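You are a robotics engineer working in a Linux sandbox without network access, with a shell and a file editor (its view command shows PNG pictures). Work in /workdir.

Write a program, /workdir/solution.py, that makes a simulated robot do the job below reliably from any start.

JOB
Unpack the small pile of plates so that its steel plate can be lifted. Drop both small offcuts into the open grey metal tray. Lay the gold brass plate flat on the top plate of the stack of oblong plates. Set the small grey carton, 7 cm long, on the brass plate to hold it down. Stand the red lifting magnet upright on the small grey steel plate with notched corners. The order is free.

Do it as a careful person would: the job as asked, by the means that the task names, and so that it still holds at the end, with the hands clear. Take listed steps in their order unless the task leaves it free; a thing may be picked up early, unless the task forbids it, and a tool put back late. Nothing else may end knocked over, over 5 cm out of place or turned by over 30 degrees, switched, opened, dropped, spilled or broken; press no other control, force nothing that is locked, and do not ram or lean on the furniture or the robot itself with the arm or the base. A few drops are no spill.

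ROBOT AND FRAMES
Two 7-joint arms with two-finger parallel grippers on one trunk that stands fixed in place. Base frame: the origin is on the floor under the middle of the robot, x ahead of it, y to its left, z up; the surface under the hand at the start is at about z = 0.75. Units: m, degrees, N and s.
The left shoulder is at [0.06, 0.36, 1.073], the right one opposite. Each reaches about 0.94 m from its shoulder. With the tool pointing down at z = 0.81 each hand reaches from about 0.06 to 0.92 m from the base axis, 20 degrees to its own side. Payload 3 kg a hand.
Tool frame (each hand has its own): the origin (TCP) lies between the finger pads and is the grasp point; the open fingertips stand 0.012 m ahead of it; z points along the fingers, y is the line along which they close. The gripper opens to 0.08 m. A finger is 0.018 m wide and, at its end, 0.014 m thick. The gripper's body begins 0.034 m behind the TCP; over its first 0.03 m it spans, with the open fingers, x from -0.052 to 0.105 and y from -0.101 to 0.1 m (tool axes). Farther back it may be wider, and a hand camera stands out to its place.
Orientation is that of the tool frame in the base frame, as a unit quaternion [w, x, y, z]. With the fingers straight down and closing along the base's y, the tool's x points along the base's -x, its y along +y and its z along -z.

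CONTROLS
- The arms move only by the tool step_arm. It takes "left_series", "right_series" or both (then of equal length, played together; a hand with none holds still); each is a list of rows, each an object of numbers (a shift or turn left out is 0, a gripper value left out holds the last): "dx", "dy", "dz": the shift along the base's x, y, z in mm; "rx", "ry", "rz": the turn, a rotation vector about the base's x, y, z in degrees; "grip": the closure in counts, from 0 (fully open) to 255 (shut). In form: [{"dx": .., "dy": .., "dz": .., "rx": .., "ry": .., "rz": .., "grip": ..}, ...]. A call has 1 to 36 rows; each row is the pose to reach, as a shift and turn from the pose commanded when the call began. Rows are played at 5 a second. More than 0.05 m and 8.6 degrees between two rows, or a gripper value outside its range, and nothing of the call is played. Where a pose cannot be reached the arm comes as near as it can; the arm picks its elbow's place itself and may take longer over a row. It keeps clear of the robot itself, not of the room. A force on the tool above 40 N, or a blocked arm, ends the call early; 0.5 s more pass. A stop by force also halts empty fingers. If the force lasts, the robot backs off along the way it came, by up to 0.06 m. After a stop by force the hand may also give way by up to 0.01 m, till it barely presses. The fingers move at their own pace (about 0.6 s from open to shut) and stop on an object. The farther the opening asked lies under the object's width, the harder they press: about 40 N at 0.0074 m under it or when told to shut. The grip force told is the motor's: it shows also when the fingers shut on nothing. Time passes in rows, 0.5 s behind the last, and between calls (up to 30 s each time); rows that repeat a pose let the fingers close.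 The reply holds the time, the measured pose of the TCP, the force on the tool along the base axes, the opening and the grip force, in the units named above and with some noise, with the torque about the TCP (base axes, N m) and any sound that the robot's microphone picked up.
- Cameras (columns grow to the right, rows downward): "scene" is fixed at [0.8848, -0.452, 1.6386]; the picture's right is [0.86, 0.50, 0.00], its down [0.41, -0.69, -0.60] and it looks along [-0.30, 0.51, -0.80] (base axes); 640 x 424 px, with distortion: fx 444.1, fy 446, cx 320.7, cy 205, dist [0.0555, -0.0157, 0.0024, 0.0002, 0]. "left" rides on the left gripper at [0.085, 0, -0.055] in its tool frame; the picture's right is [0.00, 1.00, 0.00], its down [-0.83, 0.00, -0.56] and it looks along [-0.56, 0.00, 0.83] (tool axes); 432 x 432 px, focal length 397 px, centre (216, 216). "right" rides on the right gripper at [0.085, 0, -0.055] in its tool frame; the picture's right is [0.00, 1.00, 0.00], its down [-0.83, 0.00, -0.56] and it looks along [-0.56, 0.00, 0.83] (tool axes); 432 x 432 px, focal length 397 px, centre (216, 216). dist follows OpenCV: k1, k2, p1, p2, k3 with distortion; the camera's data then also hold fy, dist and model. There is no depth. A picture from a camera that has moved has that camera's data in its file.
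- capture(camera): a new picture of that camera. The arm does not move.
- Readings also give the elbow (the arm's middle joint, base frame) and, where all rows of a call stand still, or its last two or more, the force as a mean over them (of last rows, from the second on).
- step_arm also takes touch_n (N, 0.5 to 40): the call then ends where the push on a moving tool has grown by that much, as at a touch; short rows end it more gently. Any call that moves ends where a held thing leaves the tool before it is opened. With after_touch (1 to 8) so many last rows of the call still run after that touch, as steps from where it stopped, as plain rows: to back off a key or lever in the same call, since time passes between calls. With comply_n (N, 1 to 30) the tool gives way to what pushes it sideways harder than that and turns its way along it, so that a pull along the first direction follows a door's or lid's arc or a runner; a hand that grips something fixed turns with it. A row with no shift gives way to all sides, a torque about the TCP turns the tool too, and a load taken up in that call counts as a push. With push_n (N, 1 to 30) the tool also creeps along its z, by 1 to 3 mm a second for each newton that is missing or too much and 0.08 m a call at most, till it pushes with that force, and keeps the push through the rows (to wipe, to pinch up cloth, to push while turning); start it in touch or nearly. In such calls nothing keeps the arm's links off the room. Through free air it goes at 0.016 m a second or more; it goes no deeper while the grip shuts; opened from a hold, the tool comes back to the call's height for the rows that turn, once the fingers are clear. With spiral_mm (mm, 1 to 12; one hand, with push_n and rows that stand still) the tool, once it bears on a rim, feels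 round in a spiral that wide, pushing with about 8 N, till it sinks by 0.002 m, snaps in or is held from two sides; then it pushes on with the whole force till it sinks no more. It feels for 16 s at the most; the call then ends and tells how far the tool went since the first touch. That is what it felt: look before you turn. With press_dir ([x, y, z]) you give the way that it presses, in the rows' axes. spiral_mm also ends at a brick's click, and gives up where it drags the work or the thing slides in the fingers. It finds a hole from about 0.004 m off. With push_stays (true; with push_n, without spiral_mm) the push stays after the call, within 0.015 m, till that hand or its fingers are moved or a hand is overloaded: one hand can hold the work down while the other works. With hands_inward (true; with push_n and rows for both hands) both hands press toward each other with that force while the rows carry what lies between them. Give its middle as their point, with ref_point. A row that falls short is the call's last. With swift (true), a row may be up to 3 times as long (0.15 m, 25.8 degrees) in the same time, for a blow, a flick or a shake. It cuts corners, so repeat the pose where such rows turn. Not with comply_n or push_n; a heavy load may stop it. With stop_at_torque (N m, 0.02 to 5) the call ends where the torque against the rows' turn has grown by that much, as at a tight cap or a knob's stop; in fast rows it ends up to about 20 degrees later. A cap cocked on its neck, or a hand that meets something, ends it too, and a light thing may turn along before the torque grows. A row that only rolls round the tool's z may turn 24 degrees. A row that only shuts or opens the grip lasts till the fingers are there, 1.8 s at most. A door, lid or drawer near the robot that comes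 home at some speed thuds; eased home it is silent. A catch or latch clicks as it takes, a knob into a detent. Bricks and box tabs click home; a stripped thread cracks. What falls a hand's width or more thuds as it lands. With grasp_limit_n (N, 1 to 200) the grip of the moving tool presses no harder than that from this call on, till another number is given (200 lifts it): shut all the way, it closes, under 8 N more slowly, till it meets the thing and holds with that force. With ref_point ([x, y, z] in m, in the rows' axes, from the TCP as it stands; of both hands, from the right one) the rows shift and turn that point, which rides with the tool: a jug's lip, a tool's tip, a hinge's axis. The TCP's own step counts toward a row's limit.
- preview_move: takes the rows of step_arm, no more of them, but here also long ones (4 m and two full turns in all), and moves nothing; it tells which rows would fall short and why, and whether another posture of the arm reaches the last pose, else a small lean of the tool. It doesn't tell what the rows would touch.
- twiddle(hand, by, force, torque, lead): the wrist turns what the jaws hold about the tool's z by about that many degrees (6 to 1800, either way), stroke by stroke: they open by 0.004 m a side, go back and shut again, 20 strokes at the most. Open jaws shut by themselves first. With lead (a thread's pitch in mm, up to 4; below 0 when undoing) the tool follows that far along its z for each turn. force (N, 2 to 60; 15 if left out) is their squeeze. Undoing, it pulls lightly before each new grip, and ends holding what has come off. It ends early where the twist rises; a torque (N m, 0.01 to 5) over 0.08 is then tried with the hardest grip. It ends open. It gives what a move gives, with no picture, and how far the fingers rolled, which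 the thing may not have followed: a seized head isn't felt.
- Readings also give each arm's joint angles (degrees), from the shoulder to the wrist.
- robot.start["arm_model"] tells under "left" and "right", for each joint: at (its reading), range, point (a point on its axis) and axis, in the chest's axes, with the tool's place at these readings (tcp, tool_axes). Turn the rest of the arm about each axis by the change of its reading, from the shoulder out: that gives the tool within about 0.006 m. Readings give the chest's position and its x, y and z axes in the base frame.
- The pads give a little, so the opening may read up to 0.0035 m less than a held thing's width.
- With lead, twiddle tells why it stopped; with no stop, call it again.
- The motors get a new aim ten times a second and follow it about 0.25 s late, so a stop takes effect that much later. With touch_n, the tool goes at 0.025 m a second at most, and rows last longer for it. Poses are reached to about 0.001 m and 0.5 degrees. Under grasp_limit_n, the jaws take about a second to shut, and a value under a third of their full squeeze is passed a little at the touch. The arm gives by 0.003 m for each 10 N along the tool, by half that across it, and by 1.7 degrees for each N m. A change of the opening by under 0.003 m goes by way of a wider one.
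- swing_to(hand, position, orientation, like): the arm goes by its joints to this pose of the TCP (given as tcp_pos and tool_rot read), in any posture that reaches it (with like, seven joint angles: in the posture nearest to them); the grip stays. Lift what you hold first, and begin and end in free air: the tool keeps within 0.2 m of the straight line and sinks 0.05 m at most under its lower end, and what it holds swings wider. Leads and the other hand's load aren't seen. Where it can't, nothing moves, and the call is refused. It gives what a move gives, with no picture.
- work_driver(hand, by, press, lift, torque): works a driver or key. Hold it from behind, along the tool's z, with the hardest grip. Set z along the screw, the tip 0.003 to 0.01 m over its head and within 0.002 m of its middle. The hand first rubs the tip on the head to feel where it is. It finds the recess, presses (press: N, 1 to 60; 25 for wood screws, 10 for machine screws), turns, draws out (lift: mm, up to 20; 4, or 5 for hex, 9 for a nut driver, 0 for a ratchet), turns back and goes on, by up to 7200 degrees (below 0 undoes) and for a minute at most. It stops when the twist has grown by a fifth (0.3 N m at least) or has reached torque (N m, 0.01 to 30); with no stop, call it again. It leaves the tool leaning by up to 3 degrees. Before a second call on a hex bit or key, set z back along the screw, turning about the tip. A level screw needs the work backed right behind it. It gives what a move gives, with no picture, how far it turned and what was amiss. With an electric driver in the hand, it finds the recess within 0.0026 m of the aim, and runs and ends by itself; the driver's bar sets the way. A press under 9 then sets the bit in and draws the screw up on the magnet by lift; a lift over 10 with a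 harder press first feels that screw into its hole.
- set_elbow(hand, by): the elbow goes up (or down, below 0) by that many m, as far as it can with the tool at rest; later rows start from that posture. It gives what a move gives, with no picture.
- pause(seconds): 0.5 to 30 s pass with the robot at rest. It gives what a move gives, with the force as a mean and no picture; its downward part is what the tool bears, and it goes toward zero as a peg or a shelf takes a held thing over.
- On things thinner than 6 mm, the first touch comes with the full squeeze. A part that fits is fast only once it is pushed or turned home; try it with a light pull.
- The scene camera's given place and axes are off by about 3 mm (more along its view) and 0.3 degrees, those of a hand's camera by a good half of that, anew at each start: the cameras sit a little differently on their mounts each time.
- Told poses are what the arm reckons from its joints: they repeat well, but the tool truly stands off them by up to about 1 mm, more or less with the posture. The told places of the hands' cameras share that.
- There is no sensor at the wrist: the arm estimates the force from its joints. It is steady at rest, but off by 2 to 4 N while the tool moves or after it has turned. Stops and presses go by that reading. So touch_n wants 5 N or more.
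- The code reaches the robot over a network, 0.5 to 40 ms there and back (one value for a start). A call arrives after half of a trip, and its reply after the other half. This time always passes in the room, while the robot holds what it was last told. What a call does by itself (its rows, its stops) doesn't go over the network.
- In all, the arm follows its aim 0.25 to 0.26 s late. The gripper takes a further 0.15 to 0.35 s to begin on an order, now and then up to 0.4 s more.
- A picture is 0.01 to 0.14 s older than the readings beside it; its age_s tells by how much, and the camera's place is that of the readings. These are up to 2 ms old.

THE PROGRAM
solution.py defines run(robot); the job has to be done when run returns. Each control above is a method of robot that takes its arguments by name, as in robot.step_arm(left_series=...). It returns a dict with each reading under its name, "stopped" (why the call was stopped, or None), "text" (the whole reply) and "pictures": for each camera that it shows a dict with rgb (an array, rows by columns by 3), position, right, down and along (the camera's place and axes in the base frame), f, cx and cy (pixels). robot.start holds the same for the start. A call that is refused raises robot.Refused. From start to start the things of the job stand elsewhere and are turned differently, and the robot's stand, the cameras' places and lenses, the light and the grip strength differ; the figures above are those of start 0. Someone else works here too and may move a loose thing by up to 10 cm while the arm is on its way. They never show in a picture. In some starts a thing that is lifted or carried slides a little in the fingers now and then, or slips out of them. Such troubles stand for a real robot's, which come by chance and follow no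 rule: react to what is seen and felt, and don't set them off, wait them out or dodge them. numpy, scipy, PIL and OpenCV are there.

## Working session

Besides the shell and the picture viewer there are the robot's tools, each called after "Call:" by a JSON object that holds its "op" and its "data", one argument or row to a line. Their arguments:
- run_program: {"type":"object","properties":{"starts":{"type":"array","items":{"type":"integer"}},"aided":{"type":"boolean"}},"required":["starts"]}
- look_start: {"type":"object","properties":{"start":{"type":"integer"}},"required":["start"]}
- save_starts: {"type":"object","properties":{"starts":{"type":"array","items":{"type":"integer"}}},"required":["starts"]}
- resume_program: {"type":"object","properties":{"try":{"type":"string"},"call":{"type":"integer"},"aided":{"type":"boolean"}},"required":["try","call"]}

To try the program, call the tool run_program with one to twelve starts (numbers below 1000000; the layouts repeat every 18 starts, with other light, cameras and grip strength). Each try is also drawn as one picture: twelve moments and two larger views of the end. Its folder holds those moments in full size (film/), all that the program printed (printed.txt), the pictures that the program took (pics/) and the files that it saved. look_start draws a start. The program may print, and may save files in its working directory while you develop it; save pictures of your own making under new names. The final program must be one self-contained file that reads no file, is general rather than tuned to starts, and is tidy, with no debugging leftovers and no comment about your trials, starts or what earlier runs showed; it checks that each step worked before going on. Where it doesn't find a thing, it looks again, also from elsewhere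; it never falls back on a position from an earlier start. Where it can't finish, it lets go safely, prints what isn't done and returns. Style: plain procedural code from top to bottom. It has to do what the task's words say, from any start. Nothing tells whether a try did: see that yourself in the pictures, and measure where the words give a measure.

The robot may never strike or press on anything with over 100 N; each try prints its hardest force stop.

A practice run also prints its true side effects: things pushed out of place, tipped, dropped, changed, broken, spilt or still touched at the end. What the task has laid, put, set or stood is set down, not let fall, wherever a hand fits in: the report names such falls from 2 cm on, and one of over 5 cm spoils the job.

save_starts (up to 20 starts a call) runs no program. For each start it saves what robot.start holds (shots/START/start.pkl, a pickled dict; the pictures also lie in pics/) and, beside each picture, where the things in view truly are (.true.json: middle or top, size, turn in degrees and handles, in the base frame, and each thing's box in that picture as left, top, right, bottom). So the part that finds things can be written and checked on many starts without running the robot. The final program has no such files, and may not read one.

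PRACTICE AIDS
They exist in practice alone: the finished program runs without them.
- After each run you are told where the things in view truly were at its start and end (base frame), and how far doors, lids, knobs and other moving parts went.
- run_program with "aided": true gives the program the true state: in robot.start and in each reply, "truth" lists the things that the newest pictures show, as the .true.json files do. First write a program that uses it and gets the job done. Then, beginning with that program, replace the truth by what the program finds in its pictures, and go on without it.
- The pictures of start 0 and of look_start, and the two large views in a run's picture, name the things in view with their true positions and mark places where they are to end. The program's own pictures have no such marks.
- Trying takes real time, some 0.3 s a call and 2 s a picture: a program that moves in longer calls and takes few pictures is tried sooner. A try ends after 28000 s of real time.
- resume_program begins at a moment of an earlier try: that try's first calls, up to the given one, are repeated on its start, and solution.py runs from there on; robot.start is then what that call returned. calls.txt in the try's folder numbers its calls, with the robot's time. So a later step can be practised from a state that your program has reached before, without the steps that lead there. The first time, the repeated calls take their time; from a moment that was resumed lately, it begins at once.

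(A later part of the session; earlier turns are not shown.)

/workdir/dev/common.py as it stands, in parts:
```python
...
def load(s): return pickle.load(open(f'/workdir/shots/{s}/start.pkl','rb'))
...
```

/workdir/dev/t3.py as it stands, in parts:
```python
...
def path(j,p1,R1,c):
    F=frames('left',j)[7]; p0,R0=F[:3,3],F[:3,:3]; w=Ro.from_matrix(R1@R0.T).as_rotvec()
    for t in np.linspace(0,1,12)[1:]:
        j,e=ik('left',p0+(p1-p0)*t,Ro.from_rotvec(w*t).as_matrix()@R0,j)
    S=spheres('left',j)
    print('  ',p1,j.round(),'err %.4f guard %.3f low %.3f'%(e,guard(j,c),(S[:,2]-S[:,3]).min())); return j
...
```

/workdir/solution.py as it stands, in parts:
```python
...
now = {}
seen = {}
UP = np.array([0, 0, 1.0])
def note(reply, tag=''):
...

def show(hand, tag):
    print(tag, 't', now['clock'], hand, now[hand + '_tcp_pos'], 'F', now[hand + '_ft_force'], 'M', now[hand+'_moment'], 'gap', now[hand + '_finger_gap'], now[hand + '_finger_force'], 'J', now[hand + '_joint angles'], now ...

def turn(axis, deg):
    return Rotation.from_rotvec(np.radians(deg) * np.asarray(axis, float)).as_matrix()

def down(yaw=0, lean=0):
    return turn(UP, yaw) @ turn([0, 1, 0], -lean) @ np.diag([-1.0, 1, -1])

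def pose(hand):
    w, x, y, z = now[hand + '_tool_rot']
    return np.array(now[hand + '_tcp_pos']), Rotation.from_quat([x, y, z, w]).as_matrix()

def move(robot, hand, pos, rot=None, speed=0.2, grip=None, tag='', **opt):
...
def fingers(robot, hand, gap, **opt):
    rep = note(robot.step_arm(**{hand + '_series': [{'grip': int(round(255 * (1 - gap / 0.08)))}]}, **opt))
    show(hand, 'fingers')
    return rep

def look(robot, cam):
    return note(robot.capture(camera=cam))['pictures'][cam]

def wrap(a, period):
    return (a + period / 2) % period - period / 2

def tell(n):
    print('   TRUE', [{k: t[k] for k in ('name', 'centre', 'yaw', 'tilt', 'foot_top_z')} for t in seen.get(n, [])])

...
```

Call:
{"op": "run_program", "data": {
  "starts": [0],
  "aided": true
}}

```text
start 0: the program ran to its end; ended at 116 s after 100 calls; force stops 0; side effects: none; picture: runs/002_start0/film.png
truly, at the start (base frame, m): aluminium offcut middle [0.576, 0.327, 0.778], turned -98.0 degrees; scrap tray middle [0.412, 0.018, 0.77], turned 105.0 degrees; aluminium offcut middle [0.711, 0.221, 0.778], turned 150.0 degrees; brass cover plate middle [0.73, -0.15, 0.932], turned 0.0 degrees; oblong aluminium plate middle [0.716, 0.377, 0.775], turned -90.0 degrees; lifting magnet middle [0.559, -0.157, 0.818], turned 9.0 degrees; steel cover plate middle [0.73, -0.15, 0.886], turned -90.0 degrees; lifting magnet switch middle [0.561, -0.17, 0.809], turned to 0.0 degrees (shut 0.0, open 90.0); square carton middle [0.73, -0.15, 0.862], turned -90.0 degrees; tall tool case middle [0.73, -0.15, 0.795], turned -90.0 degrees; oblong aluminium plate middle [0.716, 0.377, 0.772], turned -90.0 degrees; oblong aluminium plate middle [0.716, 0.376, 0.769], turned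 -90.0 degrees; oblong aluminium plate middle [0.716, 0.376, 0.763], turned -90.0 degrees; oblong aluminium plate middle [0.716, 0.377, 0.76], turned -90.0 degrees; oblong aluminium plate middle [0.717, 0.378, 0.757], turned -90.0 degrees; oblong aluminium plate middle [0.716, 0.377, 0.754], turned -90.0 degrees
truly, at the end (base frame, m): aluminium offcut middle [0.412, 0.018, 0.755], turned -89.0 degrees; scrap tray middle [0.412, 0.018, 0.77], turned 105.0 degrees; aluminium offcut middle [0.714, 0.145, 0.778], turned 151.0 degrees; brass cover plate middle [0.717, 0.343, 0.777], turned 0.0 degrees; oblong aluminium plate middle [0.716, 0.377, 0.775], turned -90.0 degrees; small carton middle [0.717, 0.342, 0.8], turned 180.0 degrees; lifting magnet middle [0.73, -0.149, 0.954], turned 9.0 degrees; steel cover plate middle [0.73, -0.15, 0.886], turned -90.0 degrees; lifting magnet switch middle [0.732, -0.162, 0.946], turned to 0.0 degrees (shut 0.0, open 90.0); oblong aluminium plate middle [0.716, 0.377, 0.772], turned -90.0 degrees; oblong aluminium plate middle [0.716, 0.376, 0.769], turned -90.0 degrees; oblong aluminium plate middle [0.716, 0.377, 0.766], turned -90.0 degrees; oblong aluminium plate middle [0.716, 0.376, 0.763], turned -90.0 degrees; oblong aluminium plate middle [0.716, 0.377, 0.76], turned -90.0 degrees; oblong aluminium plate middle [0.717, 0.377, 0.757], turned -90.0 degrees; oblong aluminium plate middle [0.716, 0.377, 0.754], turned -90.0 degrees
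truly, parts that move: lifting magnet switch turns from 0 (shut) to 90 (open) degrees: 0 at the start, 0 to 0 on the way, 0 at the end; suction lifter lever turns from 0 (shut) to 55 (open) degrees: -0 at the start, -0 to -0 on the way, -0 at the end
opped in row 4 (left hand): the force on the tool changed by as much as was asked; the commanded pose now lies on the row's line, as far along as the tool got []
fingers t 95.7 left [0.7175, 0.3433, 0.8002] F [-1.0, 1.0, 1.9] M [-0.08, -0.09, 0.06] gap 0.0797 0.1 J [0.9, 40.7, 0.6, 101.3, -0.3, 38.1, 1.2] None []
up err 0.6 t 97.0 left [0.7165, 0.3427, 0.9371] F [-0.5, 1.8, -0.4] M [-0.04, -0.1, 0.08] gap 0.0797 0.0 J [1.1, 26.7, 0.4, 101.7, -0.4, 51.4, 1.8] None []
park err 0.6 t 98.7 left [0.5998, 0.3497, 1.0995] F [-1.1, 1.5, 0.5] M [-0.17, -0.07, 0.15] gap 0.0797 0.0 J [0.8, -2.7, 0.3, 117.5, -0.1, 64.9, 1.2] None []
hover magnet err 0.3 t 101.4 right [0.5552, -0.1348, 0.9748] F [0.8, -0.6, 0.1] M [0.17, 0.2, -0.03] gap 0.0797 0.1 J [40.3, 6.6, -16.0, 125.7, 2.0, 48.4, 14.2] None []
at magnet err 1.5 t 102.5 right [0.5539, -0.1352, 0.876] F [-0.3, 1.4, 0.8] M [-0.13, -0.02, -0.04] gap 0.0797 0.1 J [41.9, 17.3, -17.1, 129.1, 9.9, 34.2, 8.4] None []
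fingers t 103.8 right [0.5544, -0.1353, 0.8752] F [0.7, -0.3, 0.4] M [0.09, 0.02, 0.01] gap 0.0207 39.4 J [41.8, 17.3, -17.0, 129.1, 10.0, 34.2, 8.3] None []
lift err 0.7 t 106.1 right [0.5553, -0.1353, 1.0456] F [0.5, 2.3, -8.7] M [0.12, 0.11, -0.15] gap 0.0207 39.8 J [42.5, 0.9, -18.2, 121.3, 0.3, 58.1, 15.2] None []
   TRUE [{'name': 'lifting magnet', 'centre': [0.56, -0.156, 0.988], 'yaw': 9.0, 'tilt': 0, 'foot_top_z': [0.92, 1.056]}]
over err 0.8 t 108.4 right [0.726, -0.1278, 1.0407] F [0.1, 1.1, -8.0] M [0.14, 0.01, -0.09] gap 0.0207 39.8 J [34.2, 31.0, -19.6, 81.0, 10.7, 69.6, 4.5] None []
   TRUE [{'name': 'lifting magnet', 'centre': [0.731, -0.149, 0.983], 'yaw': 9.0, 'tilt': 1, 'foot_top_z': [0.914, 1.051]}]
set err 10.5 t 110.9 right [0.7258, -0.1281, 1.012] F [-0.8, -0.4, -7.4] M [0.36, 0.13, 0.08] gap 0.0207 39.3 J [34.0, 32.4, -19.1, 83.0, 10.6, 66.7, 4.5] stopped in row 10 (right hand): the force on the tool changed by as much as was asked; the commanded pose now lies on the row's line, as far along as the tool got []
fingers t 112.2 right [0.7263, -0.1282, 1.0122] F [-0.6, -1.1, -0.9] M [0.22, 0.08, -0.02] gap 0.0799 0.1 J [33.9, 32.4, -19.0, 82.8, 10.6, 66.7, 4.2] None []
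up err 0.9 t 113.5 right [0.6955, -0.1275, 1.071] F [-0.3, 0.0, -1.8] M [-0.02, 0.03, 0.02] gap 0.0799 0.1 J [35.9, 23.9, -19.3, 87.3, 8.4, 69.9, 6.0] None []
park err 0.9 t 116.2 right [0.5009, -0.2998, 1.1498] F [-0.2, -0.7, -0.3] M [0.16, 0.12, 0.12] gap 0.0799 0.1 J [34.3, -22.3, -23.0, 128.3, -9.2, 72.8, -4.1] None []
```

```bash
cd /workdir; ls runs/002_start0 runs/002_start0/pics | head -30; head -5 runs/002_start0/calls.txt; grep -v -E '^(left_|right_|chest|clock)' runs/002_start0/printed.txt | sed -E "s/ M \[[^]]*\]//; s/'name': //g; s/'centre': //g; s/'foot_top_z': //g; s/; the commanded.*//" | cut -c1-210 | head -72
```

```text
runs/002_start0:
calls.txt
film
film.png
pics
printed.txt
solution.py

runs/002_start0/pics:
000_left.json
000_left.png
000_right.json
000_right.png
000_scene.json
000_scene.png
003_left.json
003_left.png
009_left.json
009_left.png
013_left.json
013_left.png
019_left.json
019_left.png
025_left.json
025_left.png
029_left.json
029_left.png
034_left.json
034_left.png
038_left.json
1 2.3 s step_arm
2 4.2 s step_arm
3 4.2 s capture
4 5.3 s step_arm
5 7.1 s step_arm
park err 0.4 t 2.3 right [0.4501, -0.5004, 1.1499] F [-2.4, -1.5, -1.5] gap 0.0801 0.1 J [3.5, -27.9, -19.9, 133.3, -9.1, 73.3, -41.7] None []
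right joints allow a turn about the tool's z of: [170.0, -220.0]
hover err 0.9 t 4.2 left [0.5754, 0.3265, 0.8884] F [1.4, -0.6, 1.0] gap 0.06 0.2 J [4.0, 11.6, -0.4, 134.1, 0.1, 34.3, -4.4] None []
near err 0.6 t 5.3 left [0.5763, 0.3271, 0.7975] F [1.3, 0.4, 0.1] gap 0.06 0.1 J [4.0, 24.4, -0.3, 133.0, 0.1, 22.8, -4.3] None []
touch err 7.4 t 7.1 left [0.5761, 0.3275, 0.7894] F [-1.2, -0.1, 0.6] gap 0.06 0.0 J [3.9, 25.5, -0.2, 132.8, 0.1, 21.7, -4.4] stopped in row 6 (left hand): the force on the tool changed by as much as was asked
left joints allow a turn about the tool's z of: [250.0, -160.0]
stopped in row 6 (left hand): the force on the tool changed by as much as was asked
fingers t 8.7 left [0.5761, 0.3272, 0.7894] F [-1.3, 0.2, 0.9] gap 0.0388 40.2 J [3.9, 25.5, -0.2, 132.8, 0.1, 21.7, -4.4] None []
left joints allow a turn about the tool's z of: [250.0, -160.0]
lift err 0.4 t 9.8 left [0.5757, 0.3269, 0.8883] F [-1.3, -0.1, -0.3] gap 0.0388 40.2 J [3.9, 11.6, -0.2, 134.1, 0.0, 34.3, -4.3] None []
   TRUE [{'aluminium offcut', [0.576, 0.326, 0.877], 'yaw': -98.0, 'tilt': 0, [0.876, 0.879]}, {'aluminium offcut', [0.711, 0.221, 0.778], 'yaw': 150.0, 'tilt': 0, [0.777, 0.78]}]
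up err 0.4 t 11.1 left [0.6003, 0.2502, 0.9999] F [-0.6, -1.1, -0.1] gap 0.0388 39.3 J [9.0, 5.1, 2.5, 123.2, -0.4, 51.6, 11.6] None []
over tray err 0.8 t 13.2 left [0.4115, 0.0174, 1.0] F [-0.1, 0.4, -1.3] gap 0.0388 40.2 J [24.6, -4.7, 19.5, 135.1, 2.2, 49.4, 42.6] None []
in tray err 0.8 t 14.9 left [0.4117, 0.0185, 0.7895] F [-0.8, 0.0, 0.5] gap 0.0388 39.8 J [28.8, 23.6, 13.0, 137.8, -15.1, 19.6, 55.4] None []
fingers t 16.0 left [0.4127, 0.0192, 0.7893] F [-1.6, -1.1, 0.9] gap 0.0597 0.0 J [28.8, 23.6, 13.0, 137.8, -15.2, 19.6, 55.4] None []
left joints allow a turn about the tool's z of: [300.0, -120.0]
over tray err 0.9 t 17.7 left [0.4114, 0.0174, 1.0004] F [-0.4, -1.2, 0.6] gap 0.0597 0.0 J [23.8, -4.9, 20.4, 135.2, 2.1, 49.4, 43.1] None []
hover err 1.0 t 21.0 left [0.7111, 0.2201, 0.8885] F [-0.5, -0.5, -0.3] gap 0.0597 0.0 J [5.0, 32.9, 8.2, 99.8, -6.6, 47.9, -14.0] None []
near err 0.8 t 22.8 left [0.7114, 0.2217, 0.7981] F [-0.8, -1.3, -0.5] gap 0.0597 0.0 J [5.3, 42.3, 7.2, 99.2, -7.5, 38.9, -13.5] None []
touch err 7.4 t 24.9 left [0.7113, 0.2214, 0.7894] F [-1.1, -1.1, 0.7] gap 0.0597 0.2 J [5.5, 43.3, 7.0, 98.9, -7.7, 38.2, -13.3] stopped in row 8 (left hand): the force on the tool changed by as much as was as
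left joints allow a turn about the tool's z of: [220.0, -160.0]
stopped in row 8 (left hand): the force on the tool changed by as much as was asked
fingers t 26.4 left [0.7113, 0.2214, 0.7893] F [-0.6, -0.6, 0.6] gap 0.0 29.5 J [5.5, 43.3, 7.0, 98.9, -7.7, 38.1, -13.3] None []
left joints allow a turn about the tool's z of: [220.0, -160.0]
lift err 0.6 t 27.6 left [0.7112, 0.2215, 0.8877] F [0.0, -0.4, -0.3] gap 0.0 29.0 J [4.6, 32.9, 8.4, 99.9, -6.1, 47.8, -14.2] None []
   TRUE [{'aluminium offcut', [0.714, 0.145, 0.778], 'yaw': 151.0, 'tilt': 0, [0.777, 0.78]}, {'aluminium offcut', [0.412, 0.018, 0.755], 'yaw': -89.0, 'tilt': 0, [0.754, 0.757]}]
up err 0.9 t 29.1 left [0.6002, 0.2494, 0.9993] F [0.2, 2.3, 0.2] gap 0.0 29.4 J [5.8, 5.2, 5.8, 123.2, -0.3, 51.6, 11.6] None []
over tray err 1.1 t 31.3 left [0.4115, 0.0185, 1.0008] F [0.2, 0.1, 1.1] gap 0.0 29.5 J [21.4, -5.1, 22.6, 135.3, 2.5, 49.3, 42.2] None []
in tray err 0.7 t 33.0 left [0.4117, 0.0186, 0.7898] F [0.2, 1.4, 1.6] gap 0.0 29.5 J [26.4, 23.8, 15.1, 137.4, -17.9, 20.7, 57.0] None []
fingers t 34.5 left [0.4119, 0.0181, 0.7899] F [0.4, 2.4, 0.8] gap 0.0598 0.1 J [26.6, 23.8, 15.0, 137.3, -17.8, 20.7, 57.4] None []
left joints allow a turn about the tool's z of: [300.0, -120.0]
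over tray err 0.7 t 36.2 left [0.4113, 0.0179, 1.0001] F [0.1, 0.9, -0.4] gap 0.0598 0.1 J [20.7, -4.9, 23.4, 135.0, 2.7, 49.7, 42.0] None []
side err 1.5 t 38.9 left [0.7314, 0.0134, 1.0121] F [-0.7, 3.3, -1.4] gap 0.024 0.0 J [-1.7, 41.2, 21.4, 88.1, 79.4, 64.2, -35.4] None []
pre err 0.5 t 40.0 left [0.7298, -0.0473, 0.9323] F [-1.0, 2.2, -0.8] gap 0.024 0.0 J [3.8, 52.3, 22.6, 81.2, 81.0, 58.1, -40.0] None []
in err 1.1 t 42.1 left [0.7293, -0.0869, 0.9312] F [1.3, -0.3, -0.3] gap 0.024 0.0 J [7.4, 55.1, 23.4, 76.7, 81.1, 55.1, -38.3] None []
fingers t 43.3 left [0.7295, -0.0877, 0.9359] F [-2.4, 0.5, 5.7] gap 0.0024 40.6 J [7.0, 55.3, 23.9, 76.5, 81.7, 55.9, -38.9] None []
   TRUE [{'brass cover plate', [0.73, -0.15, 0.933], 'yaw': 0.0, 'tilt': 2, [0.93, 0.936]}]
   TRUE [{'small carton', [0.73, -0.15, 0.909], 'yaw': -90.0, 'tilt': 0, [0.886, 0.931]}]
lift err 4.3 t 44.8 left [0.7294, -0.0861, 0.9778] F [2.6, 0.5, -2.3] gap 0.0009 39.9 J [7.4, 49.8, 23.2, 78.6, 79.5, 54.4, -34.0] None []
   TRUE [{'brass cover plate', [0.73, -0.148, 0.965], 'yaw': 0.0, 'tilt': 12, [0.95, 0.98]}]
   TRUE [{'small carton', [0.73, -0.149, 0.909], 'yaw': -90.0, 'tilt': 0, [0.886, 0.931]}]
carry err 1.1 t 49.7 left [0.7164, 0.417, 0.9802] F [0.1, -0.1, -2.5] gap 0.0009 40.2 J [-28.8, 45.7, 8.2, 81.3, 63.0, 98.5, -39.4] None []
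tilt err 1.4 t 51.4 left [0.7162, 0.3959, 0.8705] F [-0.2, 0.6, -1.7] gap 0.0009 40.3 J [-17.9, 44.1, 2.6, 89.0, 51.8, 75.5, -43.2] None []
   TRUE [{'brass cover plate', [0.717, 0.345, 0.834], 'yaw': 0.0, 'tilt': 36, [0.792, 0.875]}]
edge down err 1.0 t 53.1 left [0.7158, 0.394, 0.8539] F [0.4, -1.9, 2.0] gap 0.0009 39.9 J [-17.9, 45.8, 2.9, 88.9, 52.3, 74.3, -44.0] None []
   TRUE [{'brass cover plate', [0.717, 0.343, 0.818], 'yaw': 0.0, 'tilt': 35, [0.777, 0.858]}]
fingers t 54.2 left [0.7161, 0.3942, 0.8525] F [0.7, 0.0, 0.5] gap 0.0099 0.6 J [-17.7, 45.8, 2.8, 88.9, 52.1, 74.1, -43.8] None []
   TRUE [{'brass cover plate', [0.717, 0.343, 0.815], 'yaw': 0.0, 'tilt': 33, [0.777, 0.853]}]
fingers t 55.4 left [0.7161, 0.3942, 0.8523] F [1.1, 0.2, 0.1] gap 0.0399 0.7 J [-17.7, 45.8, 2.8, 88.8, 52.1, 74.1, -43.8] None []
   TRUE [{'brass cover plate', [0.717, 0.346, 0.808], 'yaw': 0.0, 'tilt': 26, [0.777, 0.84]}]
fingers t 56.5 left [0.7162, 0.3941, 0.8527] F [0.5, 0.1, -0.1] gap 0.0801 0.7 J [-17.7, 45.8, 2.8, 88.9, 52.1, 74.1, -43.8] None []
   TRUE [{'brass cover plate', [0.717, 0.35, 0.799], 'yaw': 0.0, 'tilt': 18, [0.777, 0.821]}]
lower err 0.6 t 57.8 left [0.7166, 0.3946, 0.8391] F [-0.3, -0.4, 0.9] gap 0.0801 0.1 J [-13.6, 44.0, 0.4, 91.4, 48.1, 66.9, -41.9] None []
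   TRUE [{'brass cover plate', [0.717, 0.343, 0.785], 'yaw': 0.0, 'tilt': 7, [0.777, 0.794]}]
lower err 1.0 t 59.3 left [0.7152, 0.3925, 0.8225] F [1.6, -0.9, 0.2] gap 0.0801 0.1 J [-8.3, 42.7, -2.4, 94.5, 43.1, 58.5, -38.9] None []
   TRUE [{'brass cover plate', [0.717, 0.343, 0.777], 'yaw': 0.0, 'tilt': 0, [0.777, 0.778]}]
out err 0.6 t 60.8 left [0.7154, 0.4222, 0.822] F [0.7, -1.0, 1.6] gap 0.0801 0.1 J [-10.4, 43.8, -3.1, 92.5, 42.2, 60.7, -40.1] None []
   TRUE [{'brass cover plate', [0.717, 0.343, 0.777], 'yaw': 0.0, 'tilt': 0, [0.777, 0.778]}]
up err 0.5 t 62.3 left [0.7151, 0.422, 0.9716] F [0.6, -1.3, 0.7] gap 0.0801 0.1 J [-8.9, 30.2, -6.2, 92.5, 38.7, 72.2, -32.0] None []
park err 0.9 t 63.9 left [0.6002, 0.3506, 1.0507] F [1.0, -1.1, 1.3] gap 0.0801 0.1 J [8.8, -0.2, -7.8, 122.0, 0.0, 57.8, 1.2] None []
hover carton err 0.4 t 66.8 right [0.73, -0.1497, 1.0522] F [0.1, -3.4, 0.1] gap 0.0801 0.1 J [20.6, 29.3, -4.2, 80.1, 2.1, 71.1, -73.8] None []
   TRUE [{'small carton', [0.73, -0.149, 0.909], 'yaw': -90.0, 'tilt': 0, [0.886, 0.931]}]
   TRUE [{'steel cover plate', [0.73, -0.15, 0.886], 'yaw': -90.0, 'tilt': 0, [0.885, 0.886]}]
at carton err 0.7 t 68.2 right [0.7303, -0.1496, 0.9091] F [0.3, -3.7, 0.0] gap 0.0801 0.1 J [21.3, 37.0, -4.7, 89.4, 3.7, 53.6, -74.6] None []
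fingers t 69.8 right [0.7302, -0.1494, 0.9089] F [0.1, -3.4, -0.2] gap 0.0598 40.2 J [21.3, 37.0, -4.7, 89.4, 3.7, 53.6, -74.6] None []
lift err 1.1 t 70.8 right [0.7295, -0.1487, 0.9881] F [-0.6, -3.5, -2.8] gap 0.0598 40.1 J [21.4, 31.7, -4.7, 85.8, 2.2, 62.8, -73.6] None []
   TRUE [{'small carton', [0.73, -0.148, 0.988], 'yaw': -90.0, 'tilt': 1, [0.965, 1.011]}]
over relay err 1.3 t 73.8 right [0.5508, -0.0008, 0.9906] F [-0.6, -1.6, -3.3] gap 0.0598 39.6 J [45.8, 15.1, -10.2, 111.3, 3.3, 53.7, 33.6] None []
relay err 0.8 t 75.5 right [0.5498, 0.0008, 0.7826] F [-1.6, -1.2, -2.5] gap 0.0598 40.3 J [45.1, 36.9, -8.5, 112.8, 9.6, 31.1, 30.6] None []
relay err 9.9 t 77.1 right [0.5506, 0.0007, 0.7724] F [1.1, 1.0, -1.1] gap 0.0598 40.4 J [44.7, 38.2, -8.1, 112.4, 9.6, 30.0, 30.1] stopped in row 6 (right hand): the force on the tool changed by as much as was
fingers t 78.2 right [0.5496, -0.0, 0.7724] F [0.6, 1.1, -1.3] gap 0.0797 0.1 J [44.8, 38.1, -8.1, 112.6, 9.6, 29.8, 30.1] None []
over relay err 0.2 t 79.9 right [0.5499, -0.0001, 0.9999] F [-0.4, 0.5, -0.3] gap 0.0797 0.0 J [46.4, 14.6, -10.8, 110.5, 3.4, 55.4, 34.0] None []
```

View /workdir/runs/002_start0/film.png

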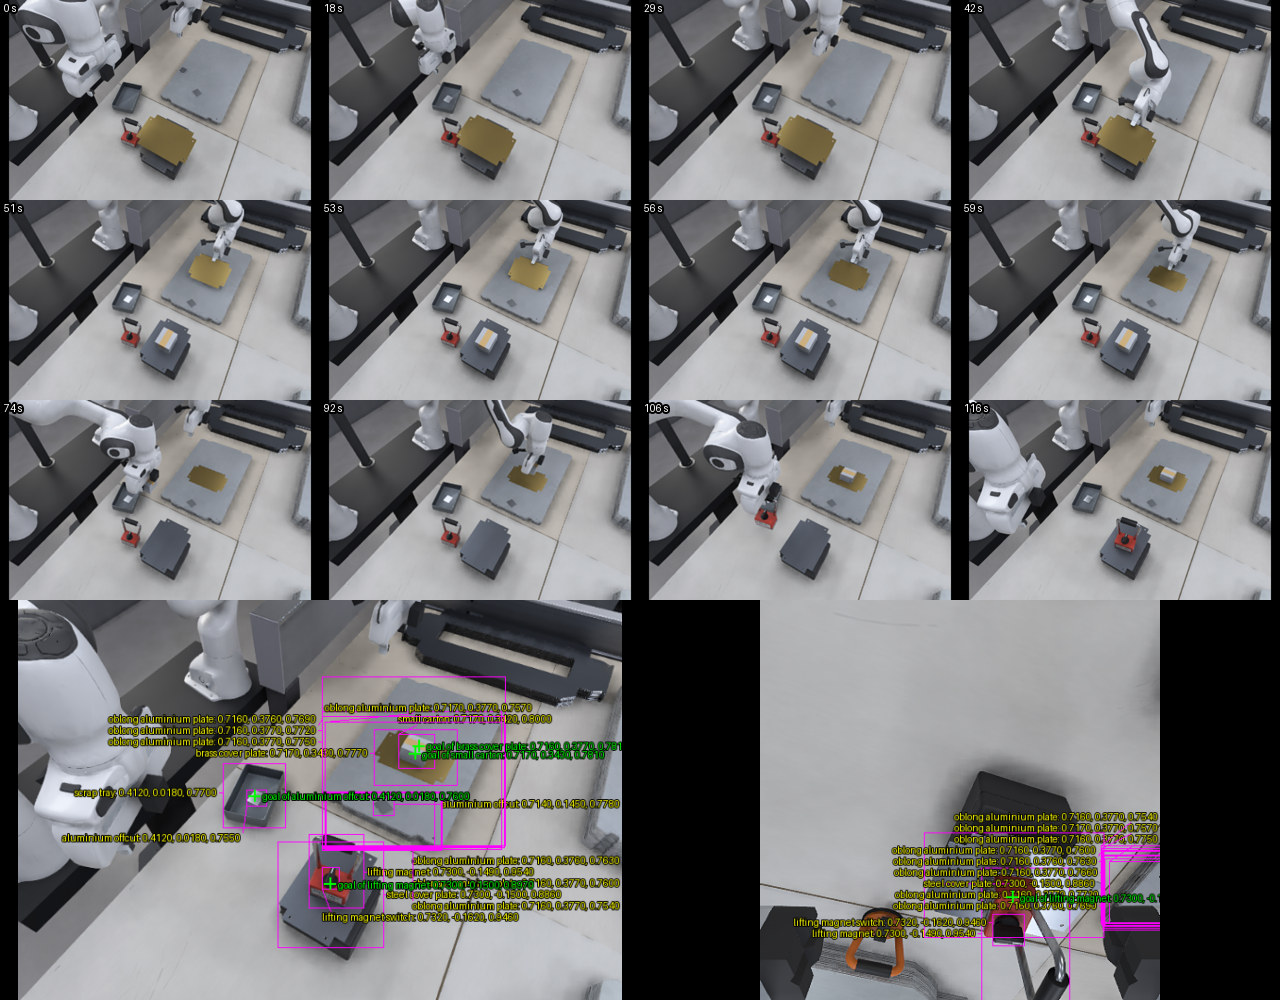

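```bash
cd /workdir/dev; cat >> common.py <<'E'
import glob,os
def pic(path):
    c=json.load(open(path.replace('.png','.json'))); c={k:(np.array(v) if isinstance(v,list) else v) for k,v in c.items()}
    c['rgb']=cv2.imread(path)[:,:,::-1].copy(); return c
def montage(ims,out,cols=4,w=320,labels=None):
    T=[]
    for k,i in enumerate(ims):
        t=np.zeros((w,w,3),np.uint8); s=w/max(i.shape[:2]); r=cv2.resize(i,None,fx=s,fy=s,interpolation=cv2.INTER_AREA if s<1 else cv2.INTER_CUBIC)[:w,:w]
        t[:r.shape[0],:r.shape[1]]=r
        if labels: cv2.putText(t,str(labels[k]),(3,14),0,.45,(0,0,0),3); cv2.putText(t,str(labels[k]),(3,14),0,.45,(255,255,0),1)
        T.append(t)
    while len(T)%cols: T.append(np.zeros((w,w,3),np.uint8))
    cv2.imwrite(out,np.vstack([np.hstack(T[i:i+cols]) for i in range(0,len(T),cols)])[:,:,::-1])
E
python3 -c "
from common import *
fs=sorted(f for f in glob.glob('../runs/002_start0/pics/*.png') if 'scene' not in f and '000_' not in f)
print([os.path.basename(f) for f in fs])
fs=[f for f in fs if os.path.basename(f)[:3] not in ('025','013','029')]
montage([pic(f)['rgb'] for f in fs],'o.png',5,300,[os.path.basename(f) for f in fs])
"; grep -m1 -A3 -B14 dict_keys ../runs/002_start0/printed.txt | cut -c1-900 | tail -8
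```

```text
['003_left.png', '009_left.png', '013_left.png', '019_left.png', '025_left.png', '029_left.png', '034_left.png', '038_left.png', '040_left.png', '045_left.png', '050_left.png', '060_left.png', '069_left.png', '072_right.png', '076_right.png', '087_left.png', '097_left.png', '101_right.png', '104_right.png', '107_right.png', '109_right.png', '115_right.png']
right_joint angles: [3.5, -27.9, -19.9, 133.3, -9.1, 73.3, -41.7]
right_elbow: [-0.017, -0.393, 1.3892]
right joints allow a turn about the tool's z of: [170.0, -220.0]
chest position: [0.0002, 0.0004, 1.073]
chest axes: [[1.0, -0.0001, -0.0001], [0.0001, 1.0, -0.0001], [0.0001, 0.0001, 1.0]] dict_keys(['stopped', 'text', 'clock', 'left_tcp_pos', 'left_tool_rot', 'left_ft_force', 'left_moment', 'left_finger_gap', 'left_finger_force', 'left_joint angles', 'left_elbow', 'right_tcp_pos', 'right_tool_rot', 'right_ft_force', 'right_moment', 'right_finger_gap', 'right_finger_force', 'right_joint angles', 'right_elbow', "right joints allow a turn about the tool's z of", 'chest position', 'chest axes', 'truth', 'pictures'])
hover err 0.9 t 4.2 left [0.5754, 0.3265, 0.8884] F [1.4, -0.6, 1.0] M [0.12, 0.22, -0.1] gap 0.06 0.2 J [4.0, 11.6, -0.4, 134.1, 0.1, 34.3, -4.4] None []
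near err 0.6 t 5.3 left [0.5763, 0.3271, 0.7975] F [1.3, 0.4, 0.1] M [0.04, 0.19, -0.12] gap 0.06 0.1 J [4.0, 24.4, -0.3, 133.0, 0.1, 22.8, -4.3] None []
touch err 7.4 t 7.1 left [0.5761, 0.3275, 0.7894] F [-1.2, -0.1, 0.6] M [0.05, -0.23, -0.02] gap 0.06 0.0 J [3.9, 25.5, -0.2, 132.8, 0.1, 21.7, -4.4] stopped in row 6 (left hand): the force on the tool changed by as much as was asked; the commanded pose now lies on the row's line, as far along as the tool got []
```

View /workdir/dev/o.png

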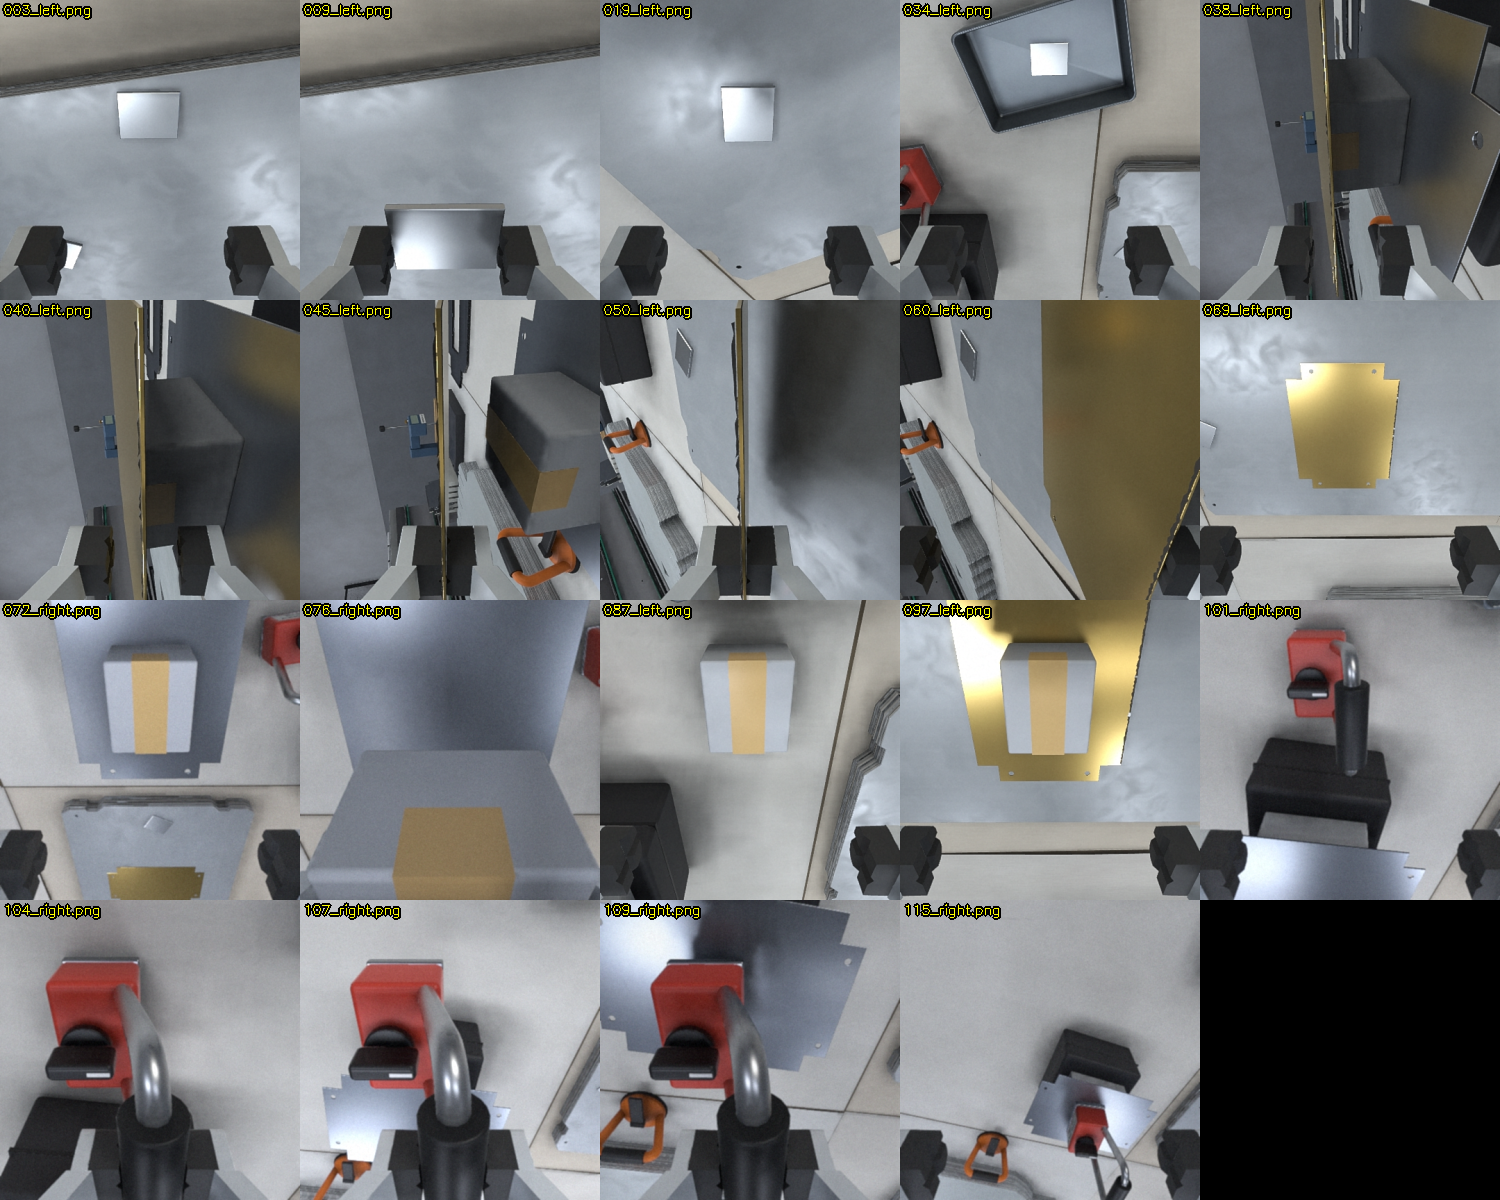

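```bash
cd /workdir; cat > dev/shim.py <<'E'


# ---- development logging ----
import pickle as _pickle
class _Logged:
    def __init__(self, robot):
        self._r = robot; self.start = robot.start; self.Refused = robot.Refused; self.log = []
        self._add('start', {}, robot.start)
    def _add(self, name, kw, rep):
        import sys
        f = sys._getframe(2); st = []
        while f and f.f_code.co_name != 'run':
            st.append('%s:%d' % (f.f_code.co_name, f.f_lineno)); f = f.f_back
        self.log.append(dict(name=name, kw=kw, stack=st, rep={k: v for k, v in rep.items() if k != 'pictures'}, cams=list(rep.get('pictures', {}))))
    def __getattr__(self, name):
        def call(**kw):
            rep = getattr(self._r, name)(**kw); self._add(name, kw, rep); return rep
        return call
_run = run
def run(robot):
    r = _Logged(robot)
    try:
        _run(r)
    finally:
        _pickle.dump(r.log, open('log.pkl', 'wb'))
E
python3 - <<'E'
s=open('/workdir/solution.py').read()
head=s[:s.index('def tell(n)')].replace("def show(hand, tag):\n    print(","def show(hand, tag):\n    if now['stopped'] and 'as much as' not in now['stopped']: print(")
body='''
SH = {'left': np.array([.06, .36]), 'right': np.array([.06, -.36])}
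def obstacles(skip=()):
    out = []
    for n in ('scrap tray', 'lifting magnet', 'steel cover plate', 'brass cover plate', 'oblong aluminium plate'):
        if n not in skip:
            t = seen[n][0]; out.append((np.array(t['centre'][:2]), t['yaw'], np.array(t['size'][:2]) / 2 + (.01 if 'steel' in n else 0), t['foot_top_z'][1]))
    return out
HAND = np.array([[x, y, -.034] for x in np.linspace(-.052, .105, 5) for y in np.linspace(-.101, .101, 7)] + [[x, y, .012] for x in (-.01, .01) for y in (-.055, 0, .055)])
def clearance(pts, obs):
    best = 1
    for c, yaw, half, top in obs:
        q = (pts - np.r_[c, top]) @ turn(UP, yaw)
        d = np.c_[np.abs(q[:, :2]) - half, q[:, 2]]
        best = min(best, (np.linalg.norm(np.maximum(d, 0), axis=1) + np.minimum(d.max(1), 0)).min())
    return best
def bearing(hand, p):
    d = np.asarray(p)[:2] - SH[hand]; return np.degrees(np.arctan2(d[1], d[0]))
def view(robot, hand, p, dist, yaw=None, lean=0):
    R = down(bearing(hand, p) if yaw is None else yaw, lean)
    move(robot, hand, np.asarray(p) - R @ (np.array([.085, 0, -.055]) + dist * np.array([-.56, 0, .83])), R, grip=.08)
    look(robot, hand)
def rise(robot, hand, z, **k):
    p = pose(hand)[0]
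    if p[2] < z: move(robot, hand, [p[0], p[1], z], **k)
def held(hand, w):
    return abs(now[hand + '_finger_gap'] - w) < .005 and 'le' + 'ft the' not in (now['stopped'] or '')
def nearest(n, c):
    return min(seen[n], key=lambda t: np.linalg.norm(np.array(t['centre']) - c))

def run(robot):
    note(robot.start)
    pile = np.array(seen['brass cover plate'][0]['centre'])
    stack = np.array(seen['oblong aluminium plate'][0]['centre']); stack[2] = 0.777
    view(robot, 'left', stack + [0, .1, 0], .36, 0, -15)
    view(robot, 'right', [.48, -.05, .75], .42, 15, -20)
    view(robot, 'right', [.48, -.36, .75], .42, 0, -20)
    view(robot, 'right', pile, .36, 50, 10)
    look(robot, 'scene')
    view(robot, 'left', [.48, .15, .75], .42, 0, -20)
    view(robot, 'left', stack + [0, -.12, 0], .36, 0, -15)
    for k in range(6):
        look(robot, 'scene')
        tray = np.array(seen['scrap tray'][0]['centre'])
        todo = [o for o in seen['aluminium offcut'] if np.linalg.norm((o['centre'] - tray)[:2]) > .06]
        if not todo: break
        o = todo[0]
        c = np.array(o['centre']); yaw = bearing('left', c) + wrap(o['yaw'] - bearing('left', c), 90)
        lean = 10 if np.hypot(c[0] - .06, c[1] - .36) > .77 else 0
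        R = down(yaw, lean)
        move(robot, 'left', c - R[:, 2] * .17, R, grip=0.06, tag='hover')
        move(robot, 'left', c - R[:, 2] * .09, R, grip=0.06, tag='hover')
        look(robot, 'left')
        move(robot, 'left', c - R[:, 2] * .02, R, tag='near')
        look(robot, 'left')
        if np.linalg.norm(nearest('aluminium offcut', c)['centre'] - c) > .004:
            print('offcut moved'); rise(robot, 'left', .96); continue
        move(robot, 'left', c - R[:, 2] * .004, R, speed=0.01, touch_n=6, tag='touch')
        fingers(robot, 'left', 0)
        rise(robot, 'left', .83, speed=.1)
        look(robot, 'left')
        obs = obstacles(['scrap tray'])
        Rt = down(max(range(-90, 31, 10), key=lambda a: min(.04, clearance(np.r_[tray[:2], .79] + HAND @ down(a).T, obs)) - 1e-5 * abs(a - bearing('left', tray))))
        for p, r in (([*c[:2], .93], R), ([.55, .15, .93], Rt), ([*tray[:2], .93], Rt), ([*tray[:2], .79], Rt)):
            if not held('left', .036): break
            move(robot, 'left', p, r)
            if p[0] == tray[0]: look(robot, 'left')
        fingers(robot, 'left', 0.06)
        rise(robot, 'left', .96)
        look(robot, 'left')
    rise(robot, 'left', 1.05)
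    R = turn([1, 0, 0], -80) @ down(0)
    g = pile + [0, 0.063, 0]
    move(robot, 'left', g + [0, 0.1, .08], R, grip=0.024, tag='side')
    move(robot, 'left', g + [0, 0.04, .0], R, tag='pre')
    move(robot, 'left', g, R, touch_n=8, tag='in')
    look(robot, 'right')
    fingers(robot, 'left', 0)
    move(robot, 'left', g + [0, 0, .05], R, speed=.05, tag='lift')
    look(robot, 'right')
    edge = stack + [0, -0.06, 0]
    def at(th, plate, h=0):
        Rr = turn([1, 0, 0], -90 + th) @ down(0)
        return edge + UP * h - Rr[:, 2] * .133, Rr
    move(robot, 'left', *at(10, 0, .18), speed=.12, tag='carry')
    move(robot, 'left', *at(36, 0, .015), speed=.1, tag='tilt')
    look(robot, 'left'); look(robot, 'scene'); look(robot, 'right')
    move(robot, 'left', *at(36, 0, -.002), speed=.02, touch_n=6, tag='edge down')
    for gap in (0.01, 0.04, 0.08):
        fingers(robot, 'left', gap)
    for th, a in ((45, 14), (55, 9)):
        Rr = turn([1, 0, 0], -90 + th) @ down(0)
        near = edge + .14 * np.array([0, np.cos(np.radians(a)), np.sin(np.radians(a))])
        move(robot, 'left', near - Rr[:, 1] * .04, Rr, speed=.04, tag='lower')
    move(robot, 'left', pose('left')[0] + [0, .03, 0], speed=.03, tag='out')
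    move(robot, 'left', pose('left')[0] + [0, .0, .15], tag='up')
    view(robot, 'left', stack, .3, 0, -5)
    for k in range(6):
        look(robot, 'scene')
        o = seen['small carton'][0]; c = np.array(o['centre']); b = np.array(seen['brass cover plate'][0]['centre'])
        if np.linalg.norm((c - b)[:2]) < .03: break
        hand = 'left' if np.linalg.norm(c[:2] - SH['left']) < .76 else 'right'
        R = down(bearing(hand, c) + wrap(o['yaw'] - bearing(hand, c), 180))
        move(robot, hand, [*c[:2], 1.04], R, grip=.08)
        move(robot, hand, c + [0, 0, .13], R); look(robot, hand)
        move(robot, hand, c + [0, 0, .05], R); look(robot, hand)
        move(robot, hand, c, R, touch_n=8); look(robot, hand)
        if np.linalg.norm(seen['small carton'][0]['centre'] - c) > .004:
            print('carton moved'); rise(robot, hand, 1.04); continue
        fingers(robot, hand, 0)
        goal, Rg = b + [0, 0, .0225], down(0)
        if hand == 'right':
            obs = obstacles()
            pts = np.r_[HAND, [[x, y, .022] for x in (-.035, .035) for y in (-.03, .03)]]
            x, y, a = max(((x, y, a) for x in np.arange(.42, .72, .02) for y in np.arange(-.24, .25, .02) for a in (-45, 0, 45) if max(np.linalg.norm([x, y] - s) for s in SH.values()) < .72), key=lambda v: clearance(np.r_[v[:2], .7725] + pts @ down(v[2]).T, obs))
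            goal, Rg = np.array([x, y, .7725]), down(a)
            print('relay', goal, a, clearance(goal + pts @ Rg.T, obs))
        for p, r in (([*c[:2], .95], R), ([*goal[:2], .95], Rg), (goal + [0, 0, .015], Rg)):
            if not held(hand, .06): break
            move(robot, hand, p, r, speed=.15)
        else:
            look(robot, hand)
            move(robot, hand, goal - [0, 0, .01], Rg, speed=.02, touch_n=6)
        fingers(robot, hand, .08)
        move(robot, hand, pose(hand)[0] + [0, 0, .13]); look(robot, hand)
        rise(robot, hand, 1.04)
        if hand == 'right': view(robot, 'right', pile - [0, 0, .045], .3, 50, 0)
        else: view(robot, 'left', stack, .3, 0, -5)
    for k in range(4):
        look(robot, 'scene')
        s = np.array(seen['steel cover plate'][0]['centre'])
        m = seen['lifting magnet'][0]; h = np.array(m['handles'][0]); ya = bearing('right', h) + wrap(m['yaw'] - bearing('right', h), 180); Rm = down(ya)
        if np.linalg.norm((s - m['centre'])[:2]) < .02 or m['tilt'] > 20: break
        move(robot, 'right', h + [0, 0, .15], Rm, tag='hover magnet', grip=.08); look(robot, 'right')
        move(robot, 'right', h + [0, 0, .08] + Rm[:, 0] * .03, Rm, tag='hover magnet'); look(robot, 'right')
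        move(robot, 'right', h + [0, 0, .035], Rm, tag='hover magnet'); look(robot, 'right')
        move(robot, 'right', h, Rm, touch_n=8, tag='at magnet'); look(robot, 'right')
        if np.linalg.norm(seen['lifting magnet'][0]['handles'][0] - h) > .004:
            print('magnet moved'); rise(robot, 'right', 1.04); continue
        fingers(robot, 'right', 0)
        goal = np.r_[s[:2] + (h - m['centre'])[:2], 1.0115]
        for p in ([*h[:2], 1.04], goal + [0, 0, .03]):
            if not held('right', .021): break
            move(robot, 'right', p, Rm, speed=.1, tag='lift'); look(robot, 'right')
        else:
            move(robot, 'right', goal - [0, 0, .01], Rm, speed=.02, touch_n=12, tag='set')
        fingers(robot, 'right', 0.08)
        move(robot, 'right', pose('right')[0] + [-.02, 0, .05], Rm, speed=.1, tag='up')
        view(robot, 'right', s + [0, 0, .05], .3, None, 0)
    look(robot, 'scene')
'''
open('/workdir/dev/aided.py','w').write(head+body)
E
cat dev/aided.py dev/shim.py > solution.py; python3 -c "import ast;ast.parse(open('solution.py').read())"
```

```text
(no output)
```

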